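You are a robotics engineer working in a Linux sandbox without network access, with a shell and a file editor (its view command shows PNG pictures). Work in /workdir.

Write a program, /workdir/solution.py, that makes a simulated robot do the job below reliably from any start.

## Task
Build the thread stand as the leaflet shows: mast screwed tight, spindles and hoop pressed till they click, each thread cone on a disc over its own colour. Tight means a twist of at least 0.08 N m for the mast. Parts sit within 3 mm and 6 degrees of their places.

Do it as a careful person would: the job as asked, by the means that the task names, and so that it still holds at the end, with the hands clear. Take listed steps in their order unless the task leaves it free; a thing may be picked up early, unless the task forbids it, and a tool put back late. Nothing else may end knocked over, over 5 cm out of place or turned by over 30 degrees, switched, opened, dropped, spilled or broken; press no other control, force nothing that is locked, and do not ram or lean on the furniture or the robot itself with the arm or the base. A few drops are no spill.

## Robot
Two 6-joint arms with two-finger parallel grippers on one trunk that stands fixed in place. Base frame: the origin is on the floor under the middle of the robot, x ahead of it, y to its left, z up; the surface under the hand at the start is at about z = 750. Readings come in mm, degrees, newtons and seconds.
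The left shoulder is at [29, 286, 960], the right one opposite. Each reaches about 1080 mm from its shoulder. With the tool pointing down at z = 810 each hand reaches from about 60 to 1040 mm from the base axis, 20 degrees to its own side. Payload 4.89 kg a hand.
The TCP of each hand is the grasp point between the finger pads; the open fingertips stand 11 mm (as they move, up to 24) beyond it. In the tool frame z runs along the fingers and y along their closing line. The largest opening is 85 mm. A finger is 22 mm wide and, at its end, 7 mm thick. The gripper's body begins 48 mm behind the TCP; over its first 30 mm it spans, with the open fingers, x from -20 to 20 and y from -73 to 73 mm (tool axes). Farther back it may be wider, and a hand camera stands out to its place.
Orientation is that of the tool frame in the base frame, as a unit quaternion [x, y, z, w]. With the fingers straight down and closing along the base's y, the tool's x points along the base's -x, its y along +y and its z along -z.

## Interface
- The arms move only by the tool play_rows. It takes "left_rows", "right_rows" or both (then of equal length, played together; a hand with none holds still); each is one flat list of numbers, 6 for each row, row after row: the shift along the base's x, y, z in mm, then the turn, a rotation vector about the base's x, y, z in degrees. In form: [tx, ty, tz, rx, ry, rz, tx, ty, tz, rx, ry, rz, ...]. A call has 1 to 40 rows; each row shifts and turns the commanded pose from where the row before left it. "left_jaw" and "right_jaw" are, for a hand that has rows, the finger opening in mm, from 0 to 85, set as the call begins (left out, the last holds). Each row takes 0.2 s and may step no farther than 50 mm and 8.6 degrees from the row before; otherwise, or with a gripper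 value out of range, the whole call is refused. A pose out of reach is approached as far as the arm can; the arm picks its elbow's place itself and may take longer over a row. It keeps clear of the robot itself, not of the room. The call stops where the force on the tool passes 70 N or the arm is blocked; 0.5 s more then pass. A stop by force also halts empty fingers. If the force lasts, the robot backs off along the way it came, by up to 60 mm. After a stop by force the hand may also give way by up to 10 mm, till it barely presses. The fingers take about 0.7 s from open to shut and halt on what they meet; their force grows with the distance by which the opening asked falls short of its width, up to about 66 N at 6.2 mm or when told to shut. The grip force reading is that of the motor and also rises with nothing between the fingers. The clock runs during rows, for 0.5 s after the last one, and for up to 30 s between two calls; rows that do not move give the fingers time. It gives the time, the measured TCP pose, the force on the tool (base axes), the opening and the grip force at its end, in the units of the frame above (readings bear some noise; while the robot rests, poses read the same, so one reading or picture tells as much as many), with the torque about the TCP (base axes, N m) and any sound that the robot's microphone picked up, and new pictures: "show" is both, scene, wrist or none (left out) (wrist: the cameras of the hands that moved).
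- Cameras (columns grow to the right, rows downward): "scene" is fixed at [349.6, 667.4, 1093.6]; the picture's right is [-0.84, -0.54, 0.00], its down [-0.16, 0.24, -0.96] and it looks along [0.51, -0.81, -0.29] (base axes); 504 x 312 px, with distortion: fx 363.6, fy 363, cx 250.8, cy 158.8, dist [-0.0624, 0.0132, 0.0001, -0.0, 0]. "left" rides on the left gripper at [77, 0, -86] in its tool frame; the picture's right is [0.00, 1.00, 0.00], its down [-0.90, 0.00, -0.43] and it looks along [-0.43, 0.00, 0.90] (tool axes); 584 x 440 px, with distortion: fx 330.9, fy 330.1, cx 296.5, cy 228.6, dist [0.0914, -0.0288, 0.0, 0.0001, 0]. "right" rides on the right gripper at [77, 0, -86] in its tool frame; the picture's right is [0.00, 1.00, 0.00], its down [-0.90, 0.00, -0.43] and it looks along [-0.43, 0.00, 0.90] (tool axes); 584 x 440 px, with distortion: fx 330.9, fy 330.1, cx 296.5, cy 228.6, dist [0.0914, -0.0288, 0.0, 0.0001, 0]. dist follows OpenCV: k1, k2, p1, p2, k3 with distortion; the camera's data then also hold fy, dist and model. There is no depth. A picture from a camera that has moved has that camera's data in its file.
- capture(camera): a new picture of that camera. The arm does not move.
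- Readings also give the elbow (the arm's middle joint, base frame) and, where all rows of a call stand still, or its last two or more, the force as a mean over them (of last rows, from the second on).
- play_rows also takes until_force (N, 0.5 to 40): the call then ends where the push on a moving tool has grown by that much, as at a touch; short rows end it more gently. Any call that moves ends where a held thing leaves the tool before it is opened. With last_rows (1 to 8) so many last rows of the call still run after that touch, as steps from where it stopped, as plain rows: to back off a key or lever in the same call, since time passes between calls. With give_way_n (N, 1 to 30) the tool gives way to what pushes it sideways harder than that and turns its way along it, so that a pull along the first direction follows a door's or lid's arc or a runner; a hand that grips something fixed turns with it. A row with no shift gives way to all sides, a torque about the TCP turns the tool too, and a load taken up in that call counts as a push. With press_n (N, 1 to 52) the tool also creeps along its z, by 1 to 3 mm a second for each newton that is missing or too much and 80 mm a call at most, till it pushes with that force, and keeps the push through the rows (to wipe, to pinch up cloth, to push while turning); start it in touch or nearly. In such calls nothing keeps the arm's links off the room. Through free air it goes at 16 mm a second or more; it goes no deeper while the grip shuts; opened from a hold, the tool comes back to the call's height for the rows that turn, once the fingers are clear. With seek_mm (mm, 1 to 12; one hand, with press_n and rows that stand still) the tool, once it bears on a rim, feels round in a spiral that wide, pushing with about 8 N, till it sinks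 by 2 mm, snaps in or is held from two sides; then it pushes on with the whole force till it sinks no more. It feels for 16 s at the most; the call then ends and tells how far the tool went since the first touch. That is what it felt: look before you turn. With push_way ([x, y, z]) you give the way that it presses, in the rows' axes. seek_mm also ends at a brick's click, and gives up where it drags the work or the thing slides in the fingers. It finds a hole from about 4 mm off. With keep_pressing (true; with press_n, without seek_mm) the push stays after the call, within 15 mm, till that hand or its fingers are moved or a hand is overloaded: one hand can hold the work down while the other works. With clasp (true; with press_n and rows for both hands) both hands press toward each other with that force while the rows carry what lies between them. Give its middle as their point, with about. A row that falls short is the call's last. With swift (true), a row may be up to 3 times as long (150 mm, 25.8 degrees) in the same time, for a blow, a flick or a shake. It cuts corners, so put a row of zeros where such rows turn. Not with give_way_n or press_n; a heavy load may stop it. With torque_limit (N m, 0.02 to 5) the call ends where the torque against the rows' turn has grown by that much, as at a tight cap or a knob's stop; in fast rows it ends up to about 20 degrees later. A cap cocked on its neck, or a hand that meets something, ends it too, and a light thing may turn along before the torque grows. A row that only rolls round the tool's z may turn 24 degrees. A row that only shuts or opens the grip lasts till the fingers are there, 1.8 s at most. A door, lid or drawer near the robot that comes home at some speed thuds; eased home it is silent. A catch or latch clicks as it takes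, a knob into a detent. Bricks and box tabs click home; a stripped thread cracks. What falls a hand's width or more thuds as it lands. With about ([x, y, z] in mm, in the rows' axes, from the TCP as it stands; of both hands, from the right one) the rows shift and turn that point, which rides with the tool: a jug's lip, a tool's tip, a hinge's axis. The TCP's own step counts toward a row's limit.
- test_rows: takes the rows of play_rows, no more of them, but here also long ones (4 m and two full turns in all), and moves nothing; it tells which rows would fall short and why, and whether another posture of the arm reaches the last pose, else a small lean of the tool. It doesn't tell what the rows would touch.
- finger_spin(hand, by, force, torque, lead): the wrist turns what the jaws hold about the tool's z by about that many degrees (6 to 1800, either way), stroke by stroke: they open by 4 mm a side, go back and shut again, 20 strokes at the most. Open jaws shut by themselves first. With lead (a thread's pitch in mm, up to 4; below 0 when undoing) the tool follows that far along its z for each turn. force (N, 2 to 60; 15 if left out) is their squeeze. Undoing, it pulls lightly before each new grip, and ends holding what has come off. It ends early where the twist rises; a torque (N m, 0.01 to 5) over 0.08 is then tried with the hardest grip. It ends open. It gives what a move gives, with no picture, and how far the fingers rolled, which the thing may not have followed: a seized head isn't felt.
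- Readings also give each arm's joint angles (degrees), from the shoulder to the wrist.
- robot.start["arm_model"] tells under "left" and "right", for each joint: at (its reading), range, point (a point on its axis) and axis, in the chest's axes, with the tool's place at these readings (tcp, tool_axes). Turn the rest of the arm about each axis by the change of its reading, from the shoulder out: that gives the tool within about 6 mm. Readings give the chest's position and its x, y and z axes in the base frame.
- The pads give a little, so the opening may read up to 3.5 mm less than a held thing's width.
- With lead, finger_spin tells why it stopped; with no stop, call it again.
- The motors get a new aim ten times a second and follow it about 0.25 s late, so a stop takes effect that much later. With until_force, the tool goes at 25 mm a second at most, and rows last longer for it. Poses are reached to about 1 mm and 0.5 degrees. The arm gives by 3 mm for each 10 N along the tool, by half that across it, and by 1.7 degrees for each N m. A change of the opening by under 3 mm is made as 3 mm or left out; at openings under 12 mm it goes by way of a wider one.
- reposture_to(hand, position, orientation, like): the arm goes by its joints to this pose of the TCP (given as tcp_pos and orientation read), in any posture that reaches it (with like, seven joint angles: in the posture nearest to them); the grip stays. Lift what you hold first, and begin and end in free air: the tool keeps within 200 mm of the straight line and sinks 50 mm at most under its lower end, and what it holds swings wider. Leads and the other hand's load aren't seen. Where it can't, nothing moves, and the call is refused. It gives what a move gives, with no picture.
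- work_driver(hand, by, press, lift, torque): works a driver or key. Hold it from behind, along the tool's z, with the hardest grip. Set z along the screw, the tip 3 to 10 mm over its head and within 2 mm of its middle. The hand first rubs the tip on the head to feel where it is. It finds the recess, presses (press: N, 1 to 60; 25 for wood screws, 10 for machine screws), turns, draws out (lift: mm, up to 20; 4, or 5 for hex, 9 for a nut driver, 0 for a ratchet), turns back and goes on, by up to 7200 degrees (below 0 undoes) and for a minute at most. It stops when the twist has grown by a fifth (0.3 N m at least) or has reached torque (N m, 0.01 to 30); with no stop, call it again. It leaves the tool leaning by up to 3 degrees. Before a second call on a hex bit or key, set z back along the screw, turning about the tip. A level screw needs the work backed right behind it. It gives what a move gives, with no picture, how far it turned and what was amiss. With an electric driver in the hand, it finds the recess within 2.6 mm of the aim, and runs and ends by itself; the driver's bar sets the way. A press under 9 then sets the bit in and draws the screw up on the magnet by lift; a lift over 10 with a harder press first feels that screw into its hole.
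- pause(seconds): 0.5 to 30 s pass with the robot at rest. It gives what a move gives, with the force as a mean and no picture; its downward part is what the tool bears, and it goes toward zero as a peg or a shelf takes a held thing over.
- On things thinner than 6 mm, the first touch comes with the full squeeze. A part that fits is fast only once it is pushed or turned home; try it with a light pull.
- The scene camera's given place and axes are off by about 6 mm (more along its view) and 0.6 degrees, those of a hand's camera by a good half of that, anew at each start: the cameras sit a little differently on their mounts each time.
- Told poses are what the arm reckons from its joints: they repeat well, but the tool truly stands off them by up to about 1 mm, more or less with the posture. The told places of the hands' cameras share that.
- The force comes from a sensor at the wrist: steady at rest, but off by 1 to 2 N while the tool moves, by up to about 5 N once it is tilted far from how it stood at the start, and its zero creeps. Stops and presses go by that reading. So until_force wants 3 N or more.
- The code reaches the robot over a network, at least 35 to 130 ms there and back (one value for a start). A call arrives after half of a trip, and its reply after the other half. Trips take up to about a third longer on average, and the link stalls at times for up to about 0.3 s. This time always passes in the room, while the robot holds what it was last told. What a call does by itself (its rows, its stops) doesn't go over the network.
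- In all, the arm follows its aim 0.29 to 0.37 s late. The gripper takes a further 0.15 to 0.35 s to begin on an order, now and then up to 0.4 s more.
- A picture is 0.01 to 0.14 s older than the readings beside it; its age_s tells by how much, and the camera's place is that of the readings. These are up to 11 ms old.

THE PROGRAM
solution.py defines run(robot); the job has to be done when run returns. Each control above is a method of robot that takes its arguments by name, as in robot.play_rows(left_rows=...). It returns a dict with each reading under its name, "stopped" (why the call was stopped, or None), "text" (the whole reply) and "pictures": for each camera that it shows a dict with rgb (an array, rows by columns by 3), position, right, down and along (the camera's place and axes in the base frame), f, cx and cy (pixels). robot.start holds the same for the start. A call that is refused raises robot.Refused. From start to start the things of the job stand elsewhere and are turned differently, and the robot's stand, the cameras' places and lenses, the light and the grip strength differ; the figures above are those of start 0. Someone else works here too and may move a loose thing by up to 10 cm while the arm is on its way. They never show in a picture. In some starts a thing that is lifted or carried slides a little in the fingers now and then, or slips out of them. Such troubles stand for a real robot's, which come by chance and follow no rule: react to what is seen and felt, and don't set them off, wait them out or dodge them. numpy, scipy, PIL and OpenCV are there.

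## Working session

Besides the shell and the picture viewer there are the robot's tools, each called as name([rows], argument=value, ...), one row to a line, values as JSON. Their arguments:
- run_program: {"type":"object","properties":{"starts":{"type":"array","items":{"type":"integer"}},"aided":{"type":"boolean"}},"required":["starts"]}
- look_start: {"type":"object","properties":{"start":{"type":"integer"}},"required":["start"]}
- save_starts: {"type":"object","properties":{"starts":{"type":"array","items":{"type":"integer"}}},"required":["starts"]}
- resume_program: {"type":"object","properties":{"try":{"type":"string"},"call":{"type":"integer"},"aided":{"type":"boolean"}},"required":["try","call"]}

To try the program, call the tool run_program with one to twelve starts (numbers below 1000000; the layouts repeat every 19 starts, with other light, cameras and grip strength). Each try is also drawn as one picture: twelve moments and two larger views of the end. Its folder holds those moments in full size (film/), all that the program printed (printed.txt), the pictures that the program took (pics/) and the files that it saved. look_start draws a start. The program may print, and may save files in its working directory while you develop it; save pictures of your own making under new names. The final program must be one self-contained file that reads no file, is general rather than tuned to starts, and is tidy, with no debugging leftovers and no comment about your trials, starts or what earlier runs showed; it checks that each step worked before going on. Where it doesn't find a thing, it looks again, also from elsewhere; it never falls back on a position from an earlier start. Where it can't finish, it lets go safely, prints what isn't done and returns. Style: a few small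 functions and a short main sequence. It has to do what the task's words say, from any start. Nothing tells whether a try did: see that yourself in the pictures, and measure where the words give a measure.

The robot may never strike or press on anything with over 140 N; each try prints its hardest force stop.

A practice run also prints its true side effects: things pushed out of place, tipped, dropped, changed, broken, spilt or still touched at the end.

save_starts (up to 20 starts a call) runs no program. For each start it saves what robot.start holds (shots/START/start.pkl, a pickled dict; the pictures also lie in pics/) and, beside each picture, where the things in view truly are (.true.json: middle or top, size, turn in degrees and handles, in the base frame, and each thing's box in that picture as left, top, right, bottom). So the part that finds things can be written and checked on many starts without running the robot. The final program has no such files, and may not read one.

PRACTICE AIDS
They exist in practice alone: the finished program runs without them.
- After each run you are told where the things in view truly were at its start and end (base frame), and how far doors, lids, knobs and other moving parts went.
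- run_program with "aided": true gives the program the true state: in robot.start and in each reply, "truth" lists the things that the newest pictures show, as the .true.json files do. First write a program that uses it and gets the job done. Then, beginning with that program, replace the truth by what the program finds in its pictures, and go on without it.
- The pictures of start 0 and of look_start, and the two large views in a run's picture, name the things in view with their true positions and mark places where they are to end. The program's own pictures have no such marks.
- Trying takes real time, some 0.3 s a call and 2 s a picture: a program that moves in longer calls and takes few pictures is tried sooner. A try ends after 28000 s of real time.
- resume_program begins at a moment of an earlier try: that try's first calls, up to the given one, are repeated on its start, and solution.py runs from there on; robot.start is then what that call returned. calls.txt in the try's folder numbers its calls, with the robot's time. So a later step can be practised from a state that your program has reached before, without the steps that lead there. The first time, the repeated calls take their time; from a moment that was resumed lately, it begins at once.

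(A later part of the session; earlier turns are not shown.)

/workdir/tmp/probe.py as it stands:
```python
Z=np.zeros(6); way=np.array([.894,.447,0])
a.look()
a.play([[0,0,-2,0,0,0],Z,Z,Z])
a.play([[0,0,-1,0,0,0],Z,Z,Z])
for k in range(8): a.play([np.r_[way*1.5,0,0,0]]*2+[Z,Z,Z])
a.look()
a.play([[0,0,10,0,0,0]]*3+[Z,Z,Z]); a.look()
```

```bash
cd /workdir; cat src/c_see.py src/d_find.py
```

```text
# ---------------------------------------------------------------- seeing

class View:
    """A hand camera's picture, with its edge directions and with the fingers masked out."""

    def __init__(self, picture, pose, opening, mount):
        self.picture, self.pose = picture, pose
        self.lens = np.array([[picture['f'], 0, picture['cx']], [0, picture['fy'], picture['cy']], [0, 0, 1]])
        raw = np.dstack([picture['rgb'], np.full(picture['rgb'].shape[:2], 255, np.uint8)])
        raw = cv2.undistort(raw, self.lens, np.array(picture['dist']))
        self.image = cv2.GaussianBlur(np.float32(raw[..., :3]), (0, 0), .7)
        self.image *= 120 / np.percentile(self.image, 70)
        self.free = np.float32(cv2.erode(raw[..., 3], np.ones((5, 5))) > 250)
        self.remount(mount)
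        for box in hand_boxes(opening)[:8]:
            self.hide(pose[0] + pose[1].apply(lattice([box])))
        gx, gy = (cv2.Sobel(self.image, -1, k, 1 - k) / 8 for k in (1, 0))
        power = (gx * gx + gy * gy).sum(2)
        noise = 3 * np.median(power) + 2
        grain = np.dstack([(gy * gy - gx * gx).sum(2), -2 * (gx * gy).sum(2)]) / (power + noise)[..., None]
        self.fine, self.coarse = (cv2.GaussianBlur(np.float32(grain), (0, 0), blur) for blur in (.5, 1.6))

    def remount(self, mount):
        """Corrects the camera's told place by a shift and a turn in its own axes."""
        axes = Rot.from_matrix([self.picture[k] for k in ('right', 'down', 'along')])
        self.eye = self.picture['position'] + axes.inv().apply(mount[:3])
        self.matrix = (self.lens @ (turn(mount[3:]) * axes).as_matrix()).T

    def riding(self):
        """The same view in the axes of the tool."""
        view = copy.copy(self)
        view.eye, view.matrix = self.pose[1].inv().apply(self.eye - self.pose[0]), self.pose[1].as_matrix().T @ self.matrix
        return view

    def project(self, points):
        q = (points - self.eye.astype(points.dtype)) @ self.matrix.astype(points.dtype)
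        return q[..., :2] / np.maximum(q[..., 2:], 5)

    def sample(self, image, uv):
        count, depth = uv.size // 2, image.shape[2:]
        values = cv2.remap(image, np.resize(np.float32(uv), (count // 256 + 1, 256, 2)), None, cv2.INTER_LINEAR)
        return values.reshape(-1, *depth)[:count].reshape(uv.shape[:-1] + depth)

    def hide(self, points):
        hull = cv2.convexHull(np.int32(np.round(self.project(points))))
        cv2.fillConvexPoly(self.free, hull, 0)
        cv2.polylines(self.free, [hull], True, 0, 4)

    def without(self, parts):
        """The same view with these parts masked out."""
        view = copy.copy(self)
        view.free = self.free.copy()
        for part in parts:
            view.hide(part.cloud())
        return view

    def signs(self, colour):
        """Where the picture has about this colour or, with none given, where it has edges."""
        if colour is None:
            return np.float32(cv2.blur(np.linalg.norm(self.fine, axis=2), (9, 9)) > .3)
        return cv2.dilate(np.float32(np.linalg.norm(tint(self.image) - tint(colour), axis=2) < .16), np.ones((5, 5)))


def tint(colour):
    """A colour without its brightness."""
    return unit(np.asarray(colour) + 10.)


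def colour_at(points, views):
    """The median colour over the last but one axis of points and over the views that show them."""
    colours = [np.where(view.sample(view.free, uv)[..., None] > .9, view.sample(view.image, uv), np.nan)
               for view in views for uv in [view.project(points)]]
    return np.ma.median(np.ma.masked_invalid(np.concatenate(colours, -2)), -2).filled(255)


def likeness(outline, views, sharpness='fine'):
    """How well the pictures' edges run along outline(eye): 1 at best, about 0 by chance."""
    total = weight = 0
    for view in views:
        points, tangents, seen = outline(view.eye)
        uv = view.project(points)
        du, dv = np.moveaxis(view.project(points + tangents) - uv, -1, 0)
        grain, free = view.sample(getattr(view, sharpness), uv), view.sample(view.free, uv)
        length = np.hypot(du, dv) + 1e-6
        total += (seen * free * (grain[..., 0] * (du * du - dv * dv) + grain[..., 1] * 2 * du * dv) / length).sum(-1)
        weight += (seen * (.15 + .85 * free) * length).sum(-1)
    return total / (weight + 1e-6)


def nearest_edges(view, points, tangents, seen, reach):
    """For each outline point the edge pixel across it, the direction across and a weight."""
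    uv = view.project(points)
    along = unit(view.project(points + tangents) - uv)
    across = along[:, ::-1] * [1, -1]
    steps = np.arange(-reach - 1, reach + 1.01, .5)
    line = uv[:, None] + steps[:, None] * across[:, None]
    profile = sum(view.sample(view.image, line + k * along[:, None]) for k in (-1.2, 0, 1.2)) / 3
    slope = np.linalg.norm(profile[:, 2:] - profile[:, :-2], axis=2)
    before, here, after = slope[:, :-2], slope[:, 1:-1], slope[:, 2:]
    peak = (here >= before) & (here >= after)
    best = np.arange(len(uv)), np.argmax(here * peak * np.exp(-(steps[2:-2] / reach) ** 2), 1)
    a, b, c = before[best], here[best], after[best]
    offset = steps[2:-2][best[1]] + .25 * np.clip((a - c) / np.minimum(a - 2 * b + c, -1e-6), -1, 1)
    weight = seen * view.sample(view.free, uv) * peak[best] * np.clip((b - 1.5) / 5, 0, 1)
    return uv + offset[:, None] * across, across, weight


def fit_edges(outline, views, ways, reaches):
    """The change, made up of the rows of ways, that lays outline(change, view) on the pictures' edges."""
    x = np.zeros(len(ways))
    for reach in reaches:
        edges = [nearest_edges(view, *outline(x @ ways, view), reach) for view in views]

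        def misses(x):
            points = [outline(x @ ways, view)[0] for view in views]
            return np.concatenate([((view.project(p) - uv) * across).sum(1) * weight
                                   for view, p, (uv, across, weight) in zip(views, points, edges)] + [x])

        def slopes(x):
            here = misses(x)
            return np.transpose([(misses(x + step) - here) / .05 for step in np.eye(len(x)) * .05])

        x = least_squares(misses, x, slopes, loss='soft_l1', f_scale=reach / 8, max_nfev=4).x
    return x @ ways


def freedom(*spreads):
    """Ways to move: how far a part is expected to shift along and turn about x, y and z."""
    return np.diag(spreads)[np.flatnonzero(spreads)]


def refine(part, views, ways, reaches=(4, 2.5, 1.5)):
    return part.moved(fit_edges(lambda change, view: part.moved(change).outline(view.eye), views, ways, reaches))


def is_seen(part, views, match=FAINT):
    return likeness(part.outline, views) > match


# ---------------------------------------------------------------- finding

def scores(shape, feet, axes, views, pick=slice(None), sharpness='coarse'):
    """The likeness of the picked edges of a shape at each of many poses."""
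    return np.concatenate([likeness(lambda eye: shape.outline(feet[k:k + 4000], axes[k:k + 4000], eye, pick), views, sharpness)
                           for k in range(0, len(feet), 4000)] + [[]])


def end_scores(shape, feet, axes, views, sharpness):
    """The likeness with the weight on foot and top."""
    picks = zip((*shape.ends, slice(None)), (.25, .25, .5))
    return sum(weight * scores(shape, feet, axes, views, pick, sharpness) for pick, weight in picks)


def rod_sides(shape, middles, axes, span, eye):
    """Points along a span of each of many rods, their axes there, and the ways from there to a side as seen from eye."""
    axes = np.float32(axes)[:, None]
    points = np.float32(middles)[:, None] + np.arange(-span / 2, span / 2 + 1, 8, np.float32)[:, None] * axes
    return points, axes, unit(np.cross(axes, points - np.float32(eye))) * np.float32(shape.width / 2)


def ridge_scores(shape, middles, axes, span, views):
    """How much rods differ from what lies on their two sides, and how alike that is: unlike a tray's edge."""
    total = weight = 0
    for view in views:
        points, _, sides = rod_sides(shape, middles, axes, span, view.eye)
        uv = view.project(points)
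        side = view.project(points + sides) - uv
        clear, free = side + 2 * unit(side), view.sample(view.free, uv)
        left, right, *body = (view.sample(view.image, uv + step) for step in (-clear, clear, -.6 * side, 0, .6 * side))
        contrast = sum(np.linalg.norm(colour - (left + right) / 2, axis=-1) for colour in body) / 3
        step = .7 * np.linalg.norm(left - right, axis=-1)
        total += (free * (contrast - step) / (contrast + step + 10)).sum(-1)
        weight += (.3 + .7 * free).sum(-1)
    return total / weight


def side_scores(shape, middles, axes, span, views):
    """How well both sides of rods show as edges."""
    def side(way, eye):
        points, tangents, sides = rod_sides(shape, middles, axes, span, eye)
        return points + way * sides, tangents, 1

    return np.minimum(*(likeness(lambda eye: side(way, eye), views, 'coarse') for way in (-1, 1)))


def rod_scores(*rods):
    return ridge_scores(*rods) + side_scores(*rods) / 2


def is_real(part, views):
    """Whether the pictures bear a fitted part out. Holders and straight edges mimic a rod, so its shaft has to stand out too."""
    shape, match = part.shape, likeness(part.outline, views)
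    if shape not in RODS:
        return match > shape.match
    ridge = ridge_scores(shape, [part.middle], [part.axis], .7 * shape.height, views)[0]
    if lean(part.axis) > 45:
        return match > shape.match + .09 and match + ridge / 2 > 1.9 * shape.match
    shaft = scores(shape, [part.foot], [part.axis], views, shape.shaft, 'fine')[0]
    return match > shape.match and shaft > .33 and (lean(part.axis) < 2 or ridge > .15)


def best_apart(shape, feet, axes, score, count, gap):
    """The parts at the poses that score best, no two of them within a gap of each other."""
    found, middles = [], feet + axes * shape.height / 2
    while np.isfinite(score).any() and len(found) < count:
        best = np.argmax(score)
        found.append(Part(shape, feet[best], swing(axes[best])))
        score = np.where(np.linalg.norm(middles - middles[best], axis=1) > gap, score, -np.inf)
    return found


def best_poses(shape, feet, axes, views, count):
    """The parts that match best among these poses."""
    keep = np.argsort(-scores(shape, feet, axes, views, slice(None, None, 5)))[:4000]
    return best_apart(shape, feet[keep], axes[keep], scores(shape, feet[keep], axes[keep], views), count, 15)


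def orient(part, views):
    """The part turned about its axis so that its marks match."""
    if len(part.shape.marks[0]) == 0:
        return part
    angles = np.arange(-part.shape.period / 2, part.shape.period / 2, 2)
    return max(map(part.turned, angles), key=lambda p: likeness(lambda eye: p.marks(), views, 'coarse'))


def directions(leans, step):
    return np.vstack([spin(np.linspace(0, 360, int(360 * np.sin(np.radians(a)) / step) + 1, endpoint=False))
                      .apply(turn([0, a, 0]).apply(UP)) for a in leans])


def resting_poses(shape, spots, floors, axes, signs=()):
    """Poses in which the shape rests on a floor; with signs, as (view, map), only where most of them show one."""
    heights, radii = shape.profile.T
    rises = np.max((shape.height / 2 - heights) * axes[:, 2:] + radii * np.hypot(*axes[:, :2].T)[:, None], 1).round(1)
    feet, turned = [], []
    for floor, rise in itertools.product(floors, np.unique(rises)):
        middles = np.c_[spots, np.full(len(spots), floor + rise)]
        if signs:
            middles = middles[sum(view.sample(view.free * (2 * sign - 1), view.project(middles)) for view, sign in signs) > .5]
        for axis in axes[rises == rise]:
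            feet.append(np.float32(middles - axis * shape.height / 2))
            turned.append(np.tile(np.float32(axis), (len(middles), 1)))
    return np.vstack(feet), np.vstack(turned)


def spots_round(centre, radius, step=3):
    spots = grid(*[np.arange(-radius, radius + 1, step)] * 2)
    return centre[:2] + spots[np.hypot(*spots.T) <= radius]


def find_base(view, like):
    """What looks most like the base in a picture, turned nearest to like."""
    poses = resting_poses(BASE, spots_round(np.array([750, 0]), 340, 4), [TABLE], UP[None])
    bases = [orient(Part(BASE, plate.foot, like), [view]) for plate in best_poses(BASE, *poses, [view], 4)]
    bases = [refine(base, [view], freedom(5, 5, 3, 0, 0, 3), (6, 3, 2)) for base in bases]
    return max(bases, key=lambda base: likeness(base.outline, [view]))


def calibrate(base, mount, views, doubt):
    """The base and the camera's true place on its mount, fitted together to views from all round."""
    def outline(change, view):
        view.remount(mount + change[6:])
        return base.moved(change[:6]).outline(view.eye)

    base = Part(BASE, [*base.foot[:2], TABLE], base.rotation)
    change = fit_edges(outline, views, doubt * freedom(10, 10, 0, 0, 0, 5, 8, 8, 12, 1, 1, 1), (9, 6, 3, 2, 1.5))
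    for view in views:
        view.remount(mount + change[6:])
    return base.moved(change[:6]), mount + change[6:]


def patch_colours(base, views):
    spots = np.stack([circle(69 * way + PLATE * UP, 21, 12)[0] for way in unit(SOCKETS)])
    return colour_at(base.points(spots.reshape(-1, 3)).reshape(spots.shape), views)


def cone_colour(cone, views, colours):
    """The number of the patch that has the colour of this cone's thread."""
    thread = cone.points(np.vstack([circle(z * UP, 10, 6)[0] for z in (25, 35, 45)]))
    return int(np.argmin(np.linalg.norm(tint(colours) - tint(colour_at(thread, views)), axis=1)))


def overlap(a, b):
    """Whether two fitted parts claim the same room."""
    spines = [p.points(np.outer(np.linspace(.1, .9, 12) * p.shape.height, UP)) for p in (a, b)]
    gap = np.linalg.norm(spines[0][:, None] - spines[1], axis=2).min()
    return gap < max(.38 * (a.shape.width + b.shape.width), 7 if lean(a.axis) + lean(b.axis) > 20 else 14)


def settle(part, views):
    """The part fitted to the views: upright on a floor, unless it matches clearly better when tipped."""
    shape = part.shape
    if shape in (DISC, HOOP) and part.foot[2] < TRAY + 5:
        poses = resting_poses(shape, spots_round(part.middle, 6, 1.5), shape.floors, directions((0, 5, 10, 16, 22), 6))
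        part = best_poses(shape, *poses, views, 1)[0]
    tipped = refine(orient(part, views), views, freedom(3, 3, 1.5, 8, 8, 3 * (shape is HOOP)))
    uprights = [Part(shape, [*tipped.middle[:2], floor], swing(tipped.axis).inv() * tipped.rotation) for floor in shape.floors]
    uprights = [refine(upright, views, freedom(2, 2, 0, 0, 0, 0), (2, 1.5)) for upright in uprights]
    upright = max(uprights, key=lambda upright: likeness(upright.outline, views))
    is_tipped = max(np.radians(lean(tipped.axis)) * max(2 * shape.radius, shape.height), abs(upright.foot - tipped.foot)[2]) > 6
    return tipped if is_tipped and likeness(tipped.outline, views) > likeness(upright.outline, views) + .04 else upright


def varied(middles, axes, *ranges):
    """The poses of lying rods, each shifted along, aside and up and turned by a yaw and a pitch in all these ways."""
    along, aside, up, yaw, pitch = grid(*ranges).T[..., None, None]
    across = unit(np.cross(UP, axes))
    turned = unit(axes + np.tan(np.radians(yaw)) * across + np.tan(np.radians(pitch)) * np.cross(axes, across))
    return (middles + along * turned + aside * across + up * UP).reshape(-1, 3), turned.reshape(-1, 3)


def best_lines(score, shape, middles, axes, span, views, count):
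    """The poses at which a span of rod scores best and is not sunk in the table."""
    able = np.flatnonzero(middles[:, 2] - np.abs(axes[:, 2]) * span / 2 > TABLE + shape.width / 2 - 2)
    able = able[np.argsort(-score(shape, middles[able], axes[able], span, views))[:count]]
    return middles[able], axes[able]


def fit_ends(shape, middle, axis, views):
    """The best rod along a line, either way round, and no lower than the table."""
    along, way = grid(np.arange(-40, 41), [1, -1]).T[..., None]
    feet, axes = middle + (along - way * shape.height / 2) * axis, way * axis
    score = end_scores(shape, feet, axes, views, 'fine') + .2 * scores(shape, feet, axes, views, shape.tip, 'fine')
    rod = refine(best_apart(shape, feet, axes, score, 1, 0)[0], views, freedom(2, 2, 2, 3, 3, 3), (2.5, 1.5))
    return rod.raised(max(TABLE - rod.cloud()[:, 2].min(), 0))


def settle_rod(rod, views):
    """A rod that lies about level, fitted to the views from several pitches: first its sides, then its ends."""
    shape, steps, fits = rod.shape, np.arange(-4, 5), []
    for pitch, score in itertools.product(range(-24, 25, 8), (rod_scores, side_scores)):
        line = rod.middle[None], rod.axis[None]
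        for ranges in (([-24, -12, 0, 12, 24], 2 * steps, 4 * steps, 3 * steps, [pitch]), ([-8, 0, 8], .6 * steps, steps, steps, steps)):
            line = best_lines(score, shape, *varied(*line, *ranges), .7 * shape.height, views, 1)
        for middle, axis in zip(*line):
            fit = fit_ends(shape, middle, axis, views)
            fits.append(fit_ends(shape, fit.middle, fit.axis, views))
    return max(fits, key=lambda fit: likeness(fit.outline, views) + .1 * scores(shape, [fit.foot], [fit.axis], views, shape.tip, 'fine')[0])


def lying_rods(shape, views, centre):
    """Rough matches for a rod that lies or leans on something round a place: short level pieces, drawn out to length."""
    spots = grid(np.arange(-220, 221, 15), np.arange(-220, 221, 3), TABLE + shape.width / 2 + np.arange(0, 37, 6))
    spots, span, poses = spots[np.hypot(*spots[:, :2].T) < 220], .7 * shape.height, []
    for heading in np.arange(0., 180, 9):
        pieces = spin(heading).apply(spots) + centre * [1, 1, 0], np.tile(level(heading), (len(spots), 1))
        pieces = best_lines(ridge_scores, shape, *pieces, 16, views, 100)
        poses.append(best_lines(ridge_scores, shape, *varied(*pieces, [-12, 0, 12], [0], [0], [-3, 0, 3], np.arange(-25, 26, 5)), span, views, 400))
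    middles, axes = map(np.vstack, zip(*poses))
    score = rod_scores(shape, middles, axes, span, views)
    return best_apart(shape, middles - axes * shape.height / 2, axes, np.where(score > .45, score, -np.inf), 5, shape.height / 2)


def resting_parts(shape, views, centre, count, floors, axes, signs=()):
    """The best matches for a part that rests on a floor round a place."""
    poses = resting_poses(shape, spots_round(centre, 230), floors, axes, signs)
    return [settle(part, views) for part in best_poses(shape, *poses, views, 2 * count + 4)]


def borne_out(parts, views, known):
    """Those of the parts that the pictures bear out and that are none of those known, the best first."""
    found = []
    for part in sorted(parts, key=lambda part: -likeness(part.outline, views)):
        if is_real(part, views) and not any(overlap(part, other) for other in found + known):
            found.append(part)
    return found


def find_parts(shape, views, centre, count, known, colours):
    """Up to count parts of a shape round a place: first those that stand, then those that lean or lie."""
    found = borne_out(resting_parts(shape, views, centre, count, shape.floors, UP[None]), views, known)[:count]
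    leans, step = {CONE: ((20, 35, 50, 65, 80, 93), 14), DISC: ((0, 15, 30, 50), 15), HOOP: ((7, 14), 6),
                   SPINDLE: ((7, 14, 21), 6), MAST: ((3, 6), 3)}[shape]
    floors = shape.floors if shape in RODS else (TABLE, TRAY, TABLE + PLATE)
    for colour in range(6) if shape is CONE else [None]:
        taken = [cone_colour(part, views, colours) for part in found if shape is CONE] + [part.colour for part in known]
        if len(found) < count and (colour is None or colour not in taken):
            left = count - len(found) if colour is None else 1
            signs = [(view, view.signs(None if colour is None else colours[colour])) for view in views]
            parts = resting_parts(shape, views, centre, left, floors, directions(leans, step), signs)
            found += borne_out(parts, views, found + known)[:left]
    for cone in found if shape is CONE else []:
        cone.colour = cone_colour(cone, views, colours)
    return found


def fit_load(load, views):
    """The load as views in the tool's axes show it, slid and swivelled between the pads, and how much better that matches."""
    def best_of(ways, sharpness):
        slide, swivel, aside = ways.T
        pad, turns = min(10, load.middle[2]) * UP, turn(np.outer(swivel, [0, 1, 0]))
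        feet = pad + turns.apply(load.foot - pad - np.outer(slide, load.axis)) + np.outer(aside, [0, 1, 0])
        score = end_scores(shape, feet, turns.apply(load.axis), views, sharpness) - .003 * np.abs(ways) @ [1, 1 + 30 / shape.height, 1]
        k = np.argmax(score)
        return score[k], ways[k], Part(shape, feet[k], turns[k] * load.rotation, load.colour)

    shape = load.shape
    reach = fingertip(shape.width) - load.points(shape.height * UP)[2]
    near = grid(np.arange(-2.5, 2.6, .5), np.arange(-1.25, 1.3, .25), np.arange(-1.5, 1.6, .5))
    rough = best_of(grid(np.arange(-6, reach - 3), np.arange(-36, 37), [-1, 0, 1]), 'coarse')[1]
    score, _, fitted = best_of(rough + near, 'fine')
    return fitted, score - best_of(near, 'fine')[0]
```

```bash
cd /workdir; cat dev/harness.py; cat dev/v; cat tmp/g.py; cat dev/tv.py; ls runs/035_start168
```

```text
"""dev only: runs stand.py with a log of calls and of what the functions found"""
import sys, time, traceback, pickle, json, numpy as np
import stand as S
np.set_printoptions(precision=1,suppress=True,linewidth=200,floatmode='fixed')
LOG=open('log.txt','w'); STATE={'truth':[],'n':0,'t':0}
def say(*a): print(*a,file=LOG,flush=True)
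def P(p):
    if p is None: return 'None'
    e=''
    T=[t for t in STATE['truth'] if p.shape.name in t['name'].split()[-1]]
    if T:
        c=p.middle if p.shape is not S.BASE else p.foot+[0,0,18]
        d=min((c-t['centre'] for t in T),key=np.linalg.norm); e=' err%s'%d
    return '%s%s%s l%.0f h%.0f%s'%(p.shape.name,'' if p.colour is None else p.colour,p.foot,S.lean(p.axis),S.heading_of(p.rotation*S.pointing(0)),e)
def sections(p,vs): return [round(float(S.scores(p.shape,p.foot[None],p.axis[None],vs,k,'fine')[0]),2) for k in p.shape.ends]+([round(float(S.ridge_scores(p.shape,[p.middle],[p.axis],.7*p.shape.height,vs)[0]),2)] if p.shape in S.RODS else [])
CONF=json.load(open('/workdir/dev/conf.json'))
class Bot:
    def play_rows(s,**kw):
        """dev only: lets the load fall on purpose in the middle of a carry"""
        h='left' if 'left_rows' in kw else 'right'; arm=[a for a in STATE['work'].arms if a.side==h][0]; rows=kw[h+'_rows']; play=s.__getattr__('play_rows')
        if arm.load and sys._getframe(5).f_code.co_name=='travel' and sys._getframe(7).f_code.co_name=='hover' and len(rows)>36:
            name=arm.load.shape.name; s.count[name]=s.count.get(name,0)+1
            if s.count[name] in s.drops.get(name,()):
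                k=int(s.rng.integers(1,len(rows)//6-1))
                if s.rng.uniform()<CONF.get('late',0):
                    R=np.reshape(rows,(-1,6))[:,:3]; d=np.hypot(*(arm.pose[0]+np.cumsum(R,0)-STATE['work'].base.foot)[:,:2].T); ks=np.flatnonzero((d<85)&(np.hypot(*R[:,:2].T)>1))
                    if len(ks): k=max(int(s.rng.choice(ks)),1)
                say('INJECT',name,k,len(rows)//6)
                play(**{h+'_rows':rows[:6*k]}); play(**{h+'_rows':rows[6*k:6*k+6]+[0.]*12,h+'_jaw':arm.load.shape.width+10})
                r=play(**{h+'_rows':[0.]*30,h+'_jaw':max(arm.load.shape.width-10,0)}); return {**r,'stopped':'the held thing left the tool'}
        return play(**kw)
    def __init__(s,r):
        s.rng=np.random.default_rng(int(sum(r.start['right_tcp_pos'])*10+sum(r.start['chest position'])*100)+CONF.get('seed',0)); s.count={}
        s.drops={k:[int(x) for x in s.rng.choice(np.arange(1,v[1]+1),v[0],replace=False)] for k,v in CONF.get('drop',{}).items()}; s.r=r; s.start=r.start; s.Refused=r.Refused; STATE['truth']=r.start.get('truth',[]); STATE['last']=r.start
    def __getattr__(s,name):
        def call(**kw):
            r=out=getattr(s.r,name)(**kw); STATE['n']+=1
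            if name=='capture': r={**STATE['last'],**r,'text':''}
            STATE['t']=r['clock']; STATE['last']=r
            if r['clock']>CONF.get('limit',3000): raise RuntimeError('cut off')
            if r.get('truth'): STATE['truth']=r['truth']
            h=kw.get('hand') or kw.get('camera') or ('left' if 'left_rows' in kw else 'right')
            if h=='scene': return r
            opts={k.split('_',1)[1] if k.startswith(h) else k:(len(v)//6 if k.endswith('rows') else round(v,1) if isinstance(v,float) else v) for k,v in kw.items() if k not in('hand','camera','about','push_way')}
            lines=[l[:260] for l in r['text'].split('\n') if l and not l.startswith(('left_','right_','chest','clock','truth','pictures','left joints','right joints')) and 'joints allow' not in l and 'stops so far' not in l]
            R=S.Rot.from_quat(r[h+'_orientation'])
            if name!='capture': say('  #%d t%.0f %s %s'%(STATE['n'],r['clock'],h[0],name[:4]),' '.join('%s=%s'%x for x in opts.items()),np.array(r[h+'_tcp_pos']),'h%.0f l%.0f'%(S.heading_of(R),S.lean(-R.apply(S.UP))),'F',np.array(r[h+'_ft_force']),'Mz',r[h+'_moment'][2],'w',r[h+'_grip_width'],r[h+'_finger_force'],lines or '')
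            if name=='capture':
                say('  #%d picture'%STATE['n']); json.dump({'tcp':r[h+'_tcp_pos'],'q':r[h+'_orientation'],'w':r[h+'_grip_width'],'truth':r.get('truth',[]),'mount':[a.mount.tolist() for a in STATE['work'].arms if a.side==h][0]},open('c%03d.json'%STATE['n'],'w'))
            return out
        return call
def spy(name,show):
    f=getattr(S,name,None)
    if f is None: return
    def g(*a,**k):
        t=time.process_time(); out=f(*a,**k); t=time.process_time()-t
        try: say(name,show(out,*a),'(%.1fs)'%t if t>.5 else '')
        except Exception as e: say(name,'?',repr(e))
        return out
    setattr(S,name,g)
def run(robot,main=None):
    W=S.Work.__init__
    def init(s,r): W(s,r); STATE['work']=s
    S.Work.__init__=init
    L=lambda p,vs:' m%.2f'%S.likeness(p.outline,vs)
    spy('calibrate',lambda o,b,m,vs,d:P(o[0])+' '+str(np.round(o[1],2).tolist())+''.join(L(o[0],[v]) for v in vs))
    spy('find_parts',lambda o,sh,vs,c,n,*a:'%s %d/%d\n     '%(sh.name,len(o),n)+'\n     '.join(P(p)+L(p,vs)+(str(sections(p,vs)) if sh.height>100 else '') for p in o))
    spy('lying_rods',lambda o,sh,vs,c:' | '.join(P(p) for p in o))
    spy('settle_rod',lambda o,r,vs:P(o)+L(o,vs)+str(sections(o,vs))+' axis%s'%np.round(o.axis,2).tolist())
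    spy('plan',lambda o,w,p,g:P(p)+' -> '+('None' if o is None else o[0].side+' held '+str(o[1].foot)+' t%.0f'%(180-S.lean(o[1].axis))+' side'*o[2]))
    spy('recheck',lambda o,p,v,r:P(o)+' d%s'%(o.foot-p.foot)[:2]+L(o,[v]))
    spy('fit_load',lambda o,l,vs:'n%d gain %.2f d%s sw%.1f '%(len(vs),o[1],o[0].foot-l.foot,(o[0].rotation*l.rotation.inv()).as_rotvec(degrees=True)[1])+str(sections(o[0],vs))+' '+P(o[0].carried(vs[-1].pose)))
    spy('check_base',lambda o,w,a,v,b:str(o)+' '+P(w.base)+L(w.base,[v]))
    spy('hover',lambda o,*a:'rest %s'%o[0])
    spy('is_real',lambda o,p,vs:'%s'%o if 0 else 1/0) if 0 else None
    spy('slide_out',lambda o,*a:'none')
    spy('thread_bites',lambda o,*a:o)
    spy('is_caught',lambda o,*a:o)
    seats=S.seats; S.seats=lambda w:[x for x in seats(w) if x.shape.name in CONF.get('shapes',[x.shape.name])]
    spy('lower',lambda o,*a:o)
    spy('is_on',lambda o,*a:o)
    seen=S.is_seen
    def is_seen(p,vs,*a):
        o=seen(p,vs,*a); who=sys._getframe(1).f_code.co_name; up=sys._getframe(2).f_code.co_name
        if who=='shows' or (not o and who in('recheck','check_base','<genexpr>') and up!='detect'): say('is_seen',o,P(p),L(p,vs),sections(p,vs))
        if who=='shows' and p.shape in(S.DISC,S.CONE):
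            w=STATE['work']; E=[x.carried(w.base.pose) for x in seats(w) if x.shape is p.shape and not any(np.linalg.norm(x.foot-m.foot)<1 for m in w.mounted)]
            say('EMPTY',p.shape.name,len(vs),'true %.2f'%S.likeness(p.outline,vs),' '.join('%.2f'%S.likeness(S.refine(x,vs,S.freedom(1,1,1,1,1,0)).outline,vs) for x in E))
        return o
    S.is_seen=is_seen
    put=S.put_on; puts={}
    def put_on(w,arm,seat):
        n=seat.shape.name; puts[n]=puts.get(n,0)+1; rng=arm.robot.rng
        if n not in STATE.setdefault('ring',{}): c=CONF.get('ring',{}).get(n,[0,1]); STATE['ring'][n]=rng.choice(np.arange(1,c[1]+1),c[0],replace=False)
        if puts[n] in STATE['ring'][n]:
            say('INJECT ring',n); goal=S.resting(w,seat); side=rng.choice([-1,1]); d=S.spin(side*rng.uniform(15,30)).apply(goal.foot-w.base.foot)*[1,1,0]
            goal=S.Part(seat.shape,w.base.foot+d*.62+(32 if n=='spindle' else 125)*S.UP)
            c,pose=S.best_placing(w,arm,arm.load,goal,w.cloud())
            if c<np.inf:
                w.go(arm,S.raised(pose,40)); arm.feel(pose); wd=arm.load.shape.width; arm.load=None
                if n=='spindle': arm.play([np.r_[0,0,0,S.unit(d)*4*side]]*2+[np.zeros(6)]*2)
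                arm.jaw(wd+22); raise S.Trouble('injected')
        return put(w,arm,seat)
    S.put_on=put_on
    ison=S.is_on
    def is_on(w,arm,seat):
        o=ison(w,arm,seat)
        if CONF.get('wide') and o and arm.robot.rng.uniform()<CONF['wide']:
            vs=w.views(arm,w.base.foot+40*S.UP,S.WIDE); f=lambda x:'%.2f'%S.likeness(S.refine(x.carried(w.base.pose),vs,S.freedom(1,1,1,1,1,0)).outline,vs)
            say('EMPTY',seat.shape.name,3,'true',f(seat),*[f(x) for x in seats(w) if x.shape is seat.shape and not any(np.linalg.norm(x.foot-m.foot)<1 for m in w.mounted)])
        return o
    S.is_on=is_on
    def loud(*a):
        say('PRINT',*a); print('t%.0f'%STATE['t'],*a)
    S.print=loud
    t=time.time()
    try: (main or globals().get(CONF.get('main','')) or S.run)(Bot(robot))
    except Exception: say(traceback.format_exc()); print(traceback.format_exc()[-300:])
    say('END real %.0f cpu %.0f sim %.0f'%(time.time()-t,time.process_time(),STATE['t']))

def dataset(robot):
    """drops rods on purpose round the base and takes pictures of them"""
    work=S.Work(robot); rng=robot.rng; S.prepare(work); seats=S.seats(work); notes=[]
    def drop(seat):
        arm=S.fetch(work,seat); pose=S.best_placing(work,arm,arm.load,S.resting(work,seat),work.cloud())[1]
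        t=rng.uniform(.25,.95); a=arm.pose; b=S.raised(pose,seat.shape.entry-seat.shape.rest+20); p=a[0]*(1-t)+b[0]*t; p[2]=max(a[0][2],b[0][2])+rng.uniform(0,25)
        if np.hypot(*(p-work.base.foot)[:2])<60 and work.mounted: p[2]+=100
        work.go(arm,(p,a[1])); w=arm.load.shape.width; arm.load=None
        arm.play([[*(S.unit(b[0]-a[0])*[15,15,0]),0,0,0]]*3,w+14); arm.move(S.raised(arm.pose,90)); return p
    def record(kind,centre):
        arm=work.nearest_arm(centre); n=STATE['n']; work.views(arm,centre); notes.append({'kind':kind,'centre':list(map(float,centre)),'from':n,'to':STATE['n'],'base':[*map(float,work.base.foot),float(S.heading_of(work.base.rotation*S.pointing(0)))]})
    def close(kind,m):
        arm=work.nearest_arm(m); n=STATE['n']
        for h,p in ((-70,30),(0,45),(0,8),(70,30)): work.view(arm,m,h,p,270)
        notes.append({'kind':kind,'centre':list(map(float,m)),'from':n,'to':STATE['n']})
    with_mast=rng.uniform()<.6
    if with_mast: S.insist(work,S.mount,seats[0])
    else:
        p=drop(seats[0]); record('mast',p*[1,1,0]+[0,0,750])
        for r in S.lying_rods(S.MAST,work.views(work.busy,p*[1,1,0]+[0,0,750]),p*[1,1,0]+[0,0,750])[:1]: close('mastclose',r.middle)
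    for k in rng.choice(6,3,replace=False):
        try: p=drop(seats[1+k]); record('far',p*[1,1,0]+[0,0,750])
        except S.Trouble as e: say('PRINT',e); S.free_hands(work)
    record('far',work.base.foot+[-60,-110,0]); record('far',work.base.foot+[-100,0,0])
    for t in [t for t in STATE['truth'] if t['name']=='spindle' and t['tilt']>20]: close('close',np.array(t['centre'])+rng.normal(0,5,3))
    json.dump(notes,open('notes.json','w'))

def resumed(robot):
    """goes on from a half built stand"""
    st=pickle.load(open('/workdir/shots/0/start.pkl','rb')); robot.start={'arm_model':st['arm_model'],**robot.start}
    work=S.Work(robot); right,left=work.arms
    for a in work.arms:
        if a.pose[0][2]<1040: a.jaw(a.opening+16); a.move(S.raised(a.pose,1040-a.pose[0][2]))
    S.measure_base(work,right,False); S.measure_base(work,left,False)
    seats=S.seats(work); views=work.views(right,work.base.foot+40*S.UP,S.WIDE)
    m=[S.likeness(s.carried(work.base.pose).outline,views) for s in seats]; say('SEATS',np.round(m,2).tolist())
    work.mounted=[s for s,x in zip(seats,m) if x>min(m)]
    S.search(work,[S.DISC,S.CONE],work.base.foot+[-60,235,0]); S.search(work,[S.HOOP],work.base.foot+[-60,-225,0]); work.layout=work.cloud()[:,:2]
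    S.search(work,[S.MAST,S.SPINDLE],work.base.foot)
    for s in seats:
        if s not in work.mounted and not S.insist(work,S.mount,s): break
    S.insist(work,S.withdraw)

def probe(robot):
    st=pickle.load(open('/workdir/shots/0/start.pkl','rb')); robot.start={'arm_model':st['arm_model'],**robot.start}
    work=S.Work(robot); a=work.arms[0]; exec(open('/workdir/tmp/probe.py').read(),{**vars(S),'a':a,'work':work,'say':say,'robot':robot})
#!/usr/bin/env python3
# v RUN|path pattern [nth] [before] [after] [width]: log context
import sys,re,glob,os
f=sys.argv[1]; f=f if os.path.exists(f) else sorted(glob.glob('/workdir/runs/'+f+'/log.txt'))[-1]
L=open(f).read().split('\n'); a=[int(x) for x in sys.argv[3:]]+[0,7,0,170][len(sys.argv)-3:]
k=[i for i,l in enumerate(L) if re.search(sys.argv[2],l)][a[0]]
for l in L[max(k-a[1],0):k+1+a[2]]:
    l=re.sub(r' +',' ',l).replace(' play ',' ').replace('the force on the tool changed by as much as was asked','touch').replace('until_force','uf').replace(' (left hand)','').replace(' (right hand)','')
    l=re.sub(r'; the commanded pose is now the measured one','',l); l=re.sub(r' Mz \S+','',l).replace('[ ','[').replace('stopped in row','row')
    if l.endswith('picture'): print(l.split()[0],end=' '); continue
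    print(l[:a[3]])
import sys; sys.path.insert(0,'/workdir/dev')
from tv import *
run=sys.argv[1]; c=int(sys.argv[2]); save(tile([draw(cap(run,int(n)),sc=1) for n in sys.argv[3:]],c))
import sys; sys.path.insert(0,'/workdir/dev')
import json, glob, time, os, numpy as np, cv2
import stand as S
from stand import *
np.set_printoptions(precision=2,suppress=True,linewidth=170)
def pic(path):
    d=json.load(open(path+'.json')); d['rgb']=cv2.imread(path+'.png')[:,:,::-1].copy()
    for k in ('position','right','down','along'): d[k]=np.array(d[k])
    return d
def cap(run,n,mount=None):
    """the view of capture call n of a run"""
    run=glob.glob('/workdir/runs/'+run+'*')[0] if not run.startswith('/') else run
    cs=sorted(glob.glob(run+'/c[0-9]*.json'),key=lambda f:int(os.path.basename(f)[1:-5])); ps=sorted([p for p in glob.glob(run.replace('/runs/','/keep/')+'/pics/*.png') if not os.path.basename(p).startswith('000')],key=lambda f:int(os.path.basename(f).split('_')[0]))
    f=run+'/c%03d.json'%n; c=json.load(open(f)); d=pic(ps[cs.index(f)][:-4]); pose=(np.array(c['tcp']),Rot.from_quat(c['q']))
    v=View(d,pose,min(max(c['w'],0),85),np.array(c['mount']) if mount is None else mount); v.pose=pose; v.truth=c['truth']; v.w=c['w']
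    return v
def draw(v,parts=(),sc=2,box=None,mask=False,crop=None):
    im=np.clip(v.image*1.25,0,255)
    if mask: im[v.free<.5]=im[v.free<.5]*.7+[70,0,0]
    im=cv2.resize(im.astype(np.uint8),None,fx=sc,fy=sc,interpolation=cv2.INTER_CUBIC); U=[]
    for p in parts:
        P,T,s=p.outline(v.eye) if hasattr(p,'outline') else p
        uv=(v.project(P[s])+.5)*sc-.5; U.append(uv)
        for q in uv:
            if np.abs(q).max()<1e4: cv2.circle(im,(int(round(q[0]*8)),int(round(q[1]*8))),8,(0,255,255),-1,cv2.LINE_AA,3)
    if crop: x0,y0,x1,y1=[int(c*sc) for c in crop]; return im[y0:y1,x0:x1]
    if box and U:
        uv=np.vstack(U); lo=np.maximum(uv.min(0)-box,0).astype(int); hi=np.maximum(uv.max(0)+box,lo+2).astype(int); im=im[lo[1]:hi[1],lo[0]:hi[0]]
    return im
def tile(ims,cols=None):
    cols=cols or len(ims); h=max(i.shape[0] for i in ims); w=max(i.shape[1] for i in ims)
    ims=[cv2.copyMakeBorder(i,0,h-i.shape[0],0,w-i.shape[1],0) if i.size else np.zeros((h,w,3),np.uint8) for i in ims]
    while len(ims)%cols: ims.append(np.zeros_like(ims[0]))
    return np.vstack([np.hstack(ims[i:i+cols]) for i in range(0,len(ims),cols)])
def save(im,n='a'): cv2.imwrite('/workdir/tmp/%s.png'%n,np.ascontiguousarray(im[:,:,::-1]))
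c003.json
c005.json
c007.json
c009.json
c011.json
c014.json
c016.json
c018.json
c020.json
c022.json
c024.json
c026.json
c028.json
c031.json
c033.json
c035.json
c038.json
c045.json
c047.json
c049.json
c051.json
c053.json
c055.json
c057.json
c059.json
c062.json
c064.json
c066.json
c068.json
c070.json
c072.json
c074.json
c076.json
c078.json
c082.json
c088.json
c095.json
c097.json
c099.json
c101.json
c103.json
c105.json
c107.json
c109.json
c111.json
c113.json
c115.json
c117.json
c119.json
c121.json
c123.json
c125.json
c127.json
c129.json
c131.json
c133.json
c135.json
c137.json
c139.json
c141.json
c143.json
c145.json
c147.json
c149.json
c151.json
c153.json
c155.json
c157.json
c159.json
c161.json
c163.json
c165.json
c167.json
c170.json
c172.json
c174.json
c176.json
c178.json
c180.json
c182.json
c185.json
c187.json
c189.json
c191.json
c193.json
c195.json
c197.json
c199.json
c201.json
c203.json
c205.json
c208.json
c210.json
c212.json
c214.json
c216.json
c218.json
c220.json
c222.json
c224.json
c226.json
c228.json
c231.json
c233.json
c235.json
c237.json
c239.json
c241.json
c243.json
c245.json
c247.json
c252.json
c254.json
c256.json
c258.json
c260.json
c262.json
c264.json
c266.json
c268.json
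c270.json
c272.json
c274.json
c276.json
c278.json
c280.json
c293.json
c295.json
c297.json
c299.json
c301.json
c303.json
c305.json
c307.json
c309.json
c311.json
c313.json
c315.json
c317.json
c319.json
c321.json
c323.json
c325.json
c327.json
c329.json
c331.json
c333.json
c335.json
c337.json
c339.json
c341.json
c343.json
c345.json
c347.json
c349.json
c351.json
c353.json
c355.json
c357.json
c359.json
c361.json
c363.json
c365.json
c367.json
c369.json
c371.json
c373.json
c375.json
c377.json
c379.json
c381.json
c383.json
c385.json
c387.json
c389.json
c391.json
c393.json
c395.json
c397.json
c399.json
c401.json
c403.json
c405.json
c407.json
c410.json
c412.json
c414.json
c416.json
c418.json
c420.json
c422.json
c424.json
c426.json
c428.json
c430.json
c432.json
c434.json
c436.json
c438.json
c440.json
c442.json
c444.json
c446.json
c448.json
c450.json
c452.json
c454.json
c456.json
c458.json
c460.json
c462.json
c464.json
c469.json
c472.json
c474.json
c476.json
c478.json
c480.json
c482.json
c484.json
c486.json
c488.json
c490.json
c492.json
c494.json
c496.json
c498.json
c500.json
c502.json
c504.json
c506.json
c508.json
c510.json
c512.json
c514.json
c516.json
c518.json
c520.json
c522.json
c524.json
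c527.json
c529.json
c531.json
c533.json
c535.json
c537.json
c539.json
c541.json
c543.json
c545.json
c547.json
c549.json
c551.json
c553.json
c555.json
c557.json
c559.json
c561.json
c563.json
c565.json
c567.json
c569.json
c571.json
c573.json
c575.json
c577.json
c579.json
c581.json
c583.json
c585.json
c587.json
c589.json
c591.json
c593.json
c595.json
c597.json
c599.json
c601.json
c603.json
c605.json
c607.json
c609.json
c611.json
c613.json
c615.json
c617.json
c619.json
c621.json
c623.json
c625.json
c627.json
c629.json
c631.json
c633.json
c637.json
c639.json
c641.json
c643.json
calls.txt
film
film.png
log.txt
pics
printed.txt
solution.py
```

```bash
cd /workdir; dev/v '035_start168' 'left the tool' 0 22 3 200; echo ------; grep -v picture runs/035_start168/log.txt | grep -v '^  #' | cut -c1-170 | sed -n '22,80p'
```

```text
#66  #67 t182 r rows=18 jaw=85.0 [738.3 6.4 1010.2] h120 l0 F [0.0 -0.5 0.1] w 85.2 0.1 
#68  #69 t185 r rows=9 jaw=85.0 [738.6 5.2 899.6] h120 l0 F [0.2 -0.5 0.9] w 85.2 0.0 
#70  #71 t189 r rows=18 jaw=85.0 [738.4 5.0 899.6] h-0 l0 F [0.2 -0.6 0.3] w 85.2 0.2 
#72  #73 t194 r rows=18 jaw=85.0 [738.5 5.1 899.9] h-120 l0 F [0.3 -0.5 0.4] w 85.2 0.2 
#74 calibrate base[738.8 6.4 750.0] l0 h33 err[-0.2 -1.6 0.0] [1.69, -1.53, 3.35, 0.32, -0.04, -0.1] m0.85 m0.85 m0.85 m0.82 m0.85 m0.85 
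plan mast[925.1 -204.3 758.0] l0 h0 -> right held [17.5 -0.0 137.2] t8 
 #75 t200 r rows=22 jaw=31.6 [913.0 -202.7 965.4] h-6 l8 F [0.0 0.0 0.8] w 31.6 0.1 
#76 recheck mast[925.6 -203.8 758.0] l0 h0 d[0.6 0.5] m0.49 
 #77 t205 r uf=5 rows=20 [924.1 -204.0 896.3] h-6 l8 F [0.5 -0.1 0.3] w 31.6 0.0 
#78 recheck mast[925.5 -203.5 758.0] l0 h0 d[-0.1 0.3] m0.58 
 #79 t208 r rows=6 jaw=0.0 [924.1 -203.9 896.3] h-6 l8 F [0.7 0.0 0.7] w 16.1 38.6 
 #80 t210 r uf=12 rows=6 [924.0 -204.0 910.2] h-6 l8 F [0.5 -0.2 -1.2] w 16.1 39.1 
 #81 t212 r rows=9 [923.8 -204.0 996.5] h-6 l8 F [0.2 0.0 -0.9] w 16.1 38.9 
#82 fit_load n1 gain 0.01 d[21.2 -0.5 -1.2] sw9.2 [0.82, 0.34, 0.62] mast[904.0 -202.4 856.4] l9 h0 (0.7s)
 #83 t216 r rows=18 [736.8 5.8 1026.2] h-3 l8 F [0.7 -0.2 0.6] w 0.0 31.1 ['heard: thud', 'row 12: the held thing left the tool']
PRINT Trouble: the mast slipped out of the fingers.
 #84 t218 r rows=6 jaw=16.0 [736.7 5.9 1026.2] h-3 l8 F [0.4 -0.2 0.4] w 16.1 0.1 ['heard: thud, thud']
 #85 t220 r rows=6 [726.4 6.1 1095.6] h-3 l8 F [0.4 -0.5 0.5] w 16.1 0.1 
------
     spindle[ 859.7 -154.3  762.0] l0 h0 err[54.7 -1.3  0.0] m0.47[0.49, 0.29, 0.33]
     spindle[ 804.9 -154.6  762.0] l0 h0 err[-0.1 -1.6  0.0] m0.47[0.52, 0.28, 0.49]
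     spindle[ 859.9 -204.3  762.0] l0 h0 err[54.9 -1.3  0.0] m0.46[0.43, 0.36, 0.39]
     spindle[ 805.0 -254.5  762.0] l0 h0 err[-0.0 -1.5  0.0] m0.46[0.54, 0.31, 0.41]
     spindle[ 804.8 -204.6  762.0] l0 h-0 err[-0.2 -1.6  0.0] m0.42[0.45, 0.32, 0.22]
     spindle[ 860.1 -254.4  762.0] l0 h0 err[55.1 -1.4  0.0] m0.39[0.45, 0.13, 0.39] (2.3s)
find_parts hoop 1/1
     hoop[ 682.2 -310.0  758.0] l0 h8 m0.71 (4.1s)
check_base True base[879.9  15.2 750.0] l0 h26 err[0.9 0.2 0.0] m0.88 
check_base True base[739.4   7.6 750.0] l0 h33 err[ 0.4 -0.4  0.0] m0.88 
check_base True base[739.4   7.7 750.0] l0 h33 err[ 0.4 -0.3  0.0] m0.87 
calibrate base[739.3   8.1 750.0] l0 h33 err[0.3 0.1 0.0] [4.34, 0.5, -3.16, -0.03, -0.39, -0.5] m0.90 m0.90 m0.88 m0.88 m0.91 m0.89 
check_base True base[738.7   5.7 750.0] l0 h33 err[-0.3 -2.3  0.0] m0.82 
calibrate base[738.8   6.4 750.0] l0 h33 err[-0.2 -1.6  0.0] [1.69, -1.53, 3.35, 0.32, -0.04, -0.1] m0.85 m0.85 m0.85 m0.82 m0.85 m0.85 
plan mast[ 925.1 -204.3  758.0] l0 h0 -> right held [ 17.5  -0.0 137.2] t8 
recheck mast[ 925.6 -203.8  758.0] l0 h0 d[0.6 0.5] m0.49 
recheck mast[ 925.5 -203.5  758.0] l0 h0 d[-0.1  0.3] m0.58 
fit_load n1 gain 0.01 d[21.2 -0.5 -1.2] sw9.2 [0.82, 0.34, 0.62] mast[ 904.0 -202.4  856.4] l9 h0 (0.7s)
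PRINT Trouble: the mast slipped out of the fingers.
check_base True base[739.7   7.5 750.0] l0 h33 err[ 0.7 -0.5  0.0] m0.86 
PRINT Trouble: the mast is not on its seat.
check_base True base[739.4   7.3 750.0] l0 h33 err[ 0.4 -0.7  0.0] m0.87 
find_parts mast 0/1
      (10.2s)
lying_rods mast[729.9 132.7 757.8] l90 h0 (2.8s)
settle_rod mast[730.7 150.1 758.3] l85 h-0 m0.34[0.44, -0.03, 0.3] axis[0.02, 1.0, 0.08] (7.2s)
find_parts mast 0/1
      (10.8s)
lying_rods mast[676.4 131.8 757.8] l90 h0 | mast[ 712.4 -275.9  757.0] l85 h0 (2.9s)
settle_rod mast[670.9 330.8 769.7] l94 h0 m0.57[-0.07, 0.3, 0.08] axis[0.01, -1.0, -0.08] (7.4s)
settle_rod mast[ 711.6 -303.2  782.4] l98 h-0 m0.19[0.43, 0.34, 0.19] axis[0.01, 0.99, -0.15] (7.7s)
find_parts mast 0/1
      (12.1s)
lying_rods mast[1039.3  -50.8  770.6] l95 h0 | mast[1045.2 -168.1  769.8] l90 h0 (2.8s)
settle_rod mast[1026.6  151.7  778.1] l96 h-0 m0.35[0.01, -0.09, 0.19] axis[0.22, -0.97, -0.11] (8.2s)
settle_rod mast[1009.2   73.9  796.8] l97 h-2 m0.34[-0.25, -0.14, 0.13] axis[0.21, -0.97, -0.12] (9.0s)
find_parts mast 0/1
      (11.2s)
lying_rods mast[676.4 174.8 757.8] l90 h0 (2.7s)
settle_rod mast[672.1 330.8 771.3] l95 h0 m0.54[-0.05, 0.3, 0.07] axis[0.0, -1.0, -0.09] (7.0s)
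find_parts mast 0/1
      (9.3s)
lying_rods mast[ 711.3 -271.1  757.8] l90 h0 (2.6s)
settle_rod mast[ 705.9 -126.7  758.0] l82 h-0 m0.12[0.21, 0.08, -0.01] axis[0.16, -0.98, 0.15] (7.5s)
find_parts mast 0/1
      (11.1s)
lying_rods mast[734.4 198.8 757.8] l90 h0 | mast[1035.1   10.3  772.7] l95 h0 (2.7s)
settle_rod mast[726.8 171.9 794.0] l101 h0 m0.36[0.07, 0.22, 0.25] axis[0.05, 0.98, -0.19] (8.0s)
settle_rod mast[1051.8  168.5  769.9] l94 h-0 m0.35[0.23, -0.23, 0.12] axis[0.01, -1.0, -0.07] (8.5s)
find_parts mast 0/1
      (9.2s)
lying_rods mast[1060.2 -208.1  757.8] l90 h0 | mast[ 944.9 -343.4  752.4] l75 h0 (2.5s)
settle_rod mast[1063.9 -199.0  756.8] l85 h0 m0.38[-0.34, 0.01, 0.09] axis[-0.01, 1.0, 0.08] (7.6s)
settle_rod mast[ 944.5 -151.8  814.6] l108 h-0 m0.20[-0.19, 0.27, -0.16] axis[-0.03, -0.95, -0.32] (8.4s)
find_parts mast 0/1
      (10.5s)
lying_rods mast[673.4 181.8 763.8] l90 h0 (2.9s)
settle_rod mast[673.1 331.9 764.8] l93 h-0 m0.56[-0.1, 0.21, 0.2] axis[0.0, -1.0, -0.04] (7.6s)
plan mast[673.1 331.9 764.8] l93 h-0 -> left held [-80.0  -0.0  23.4] t90 side 
```

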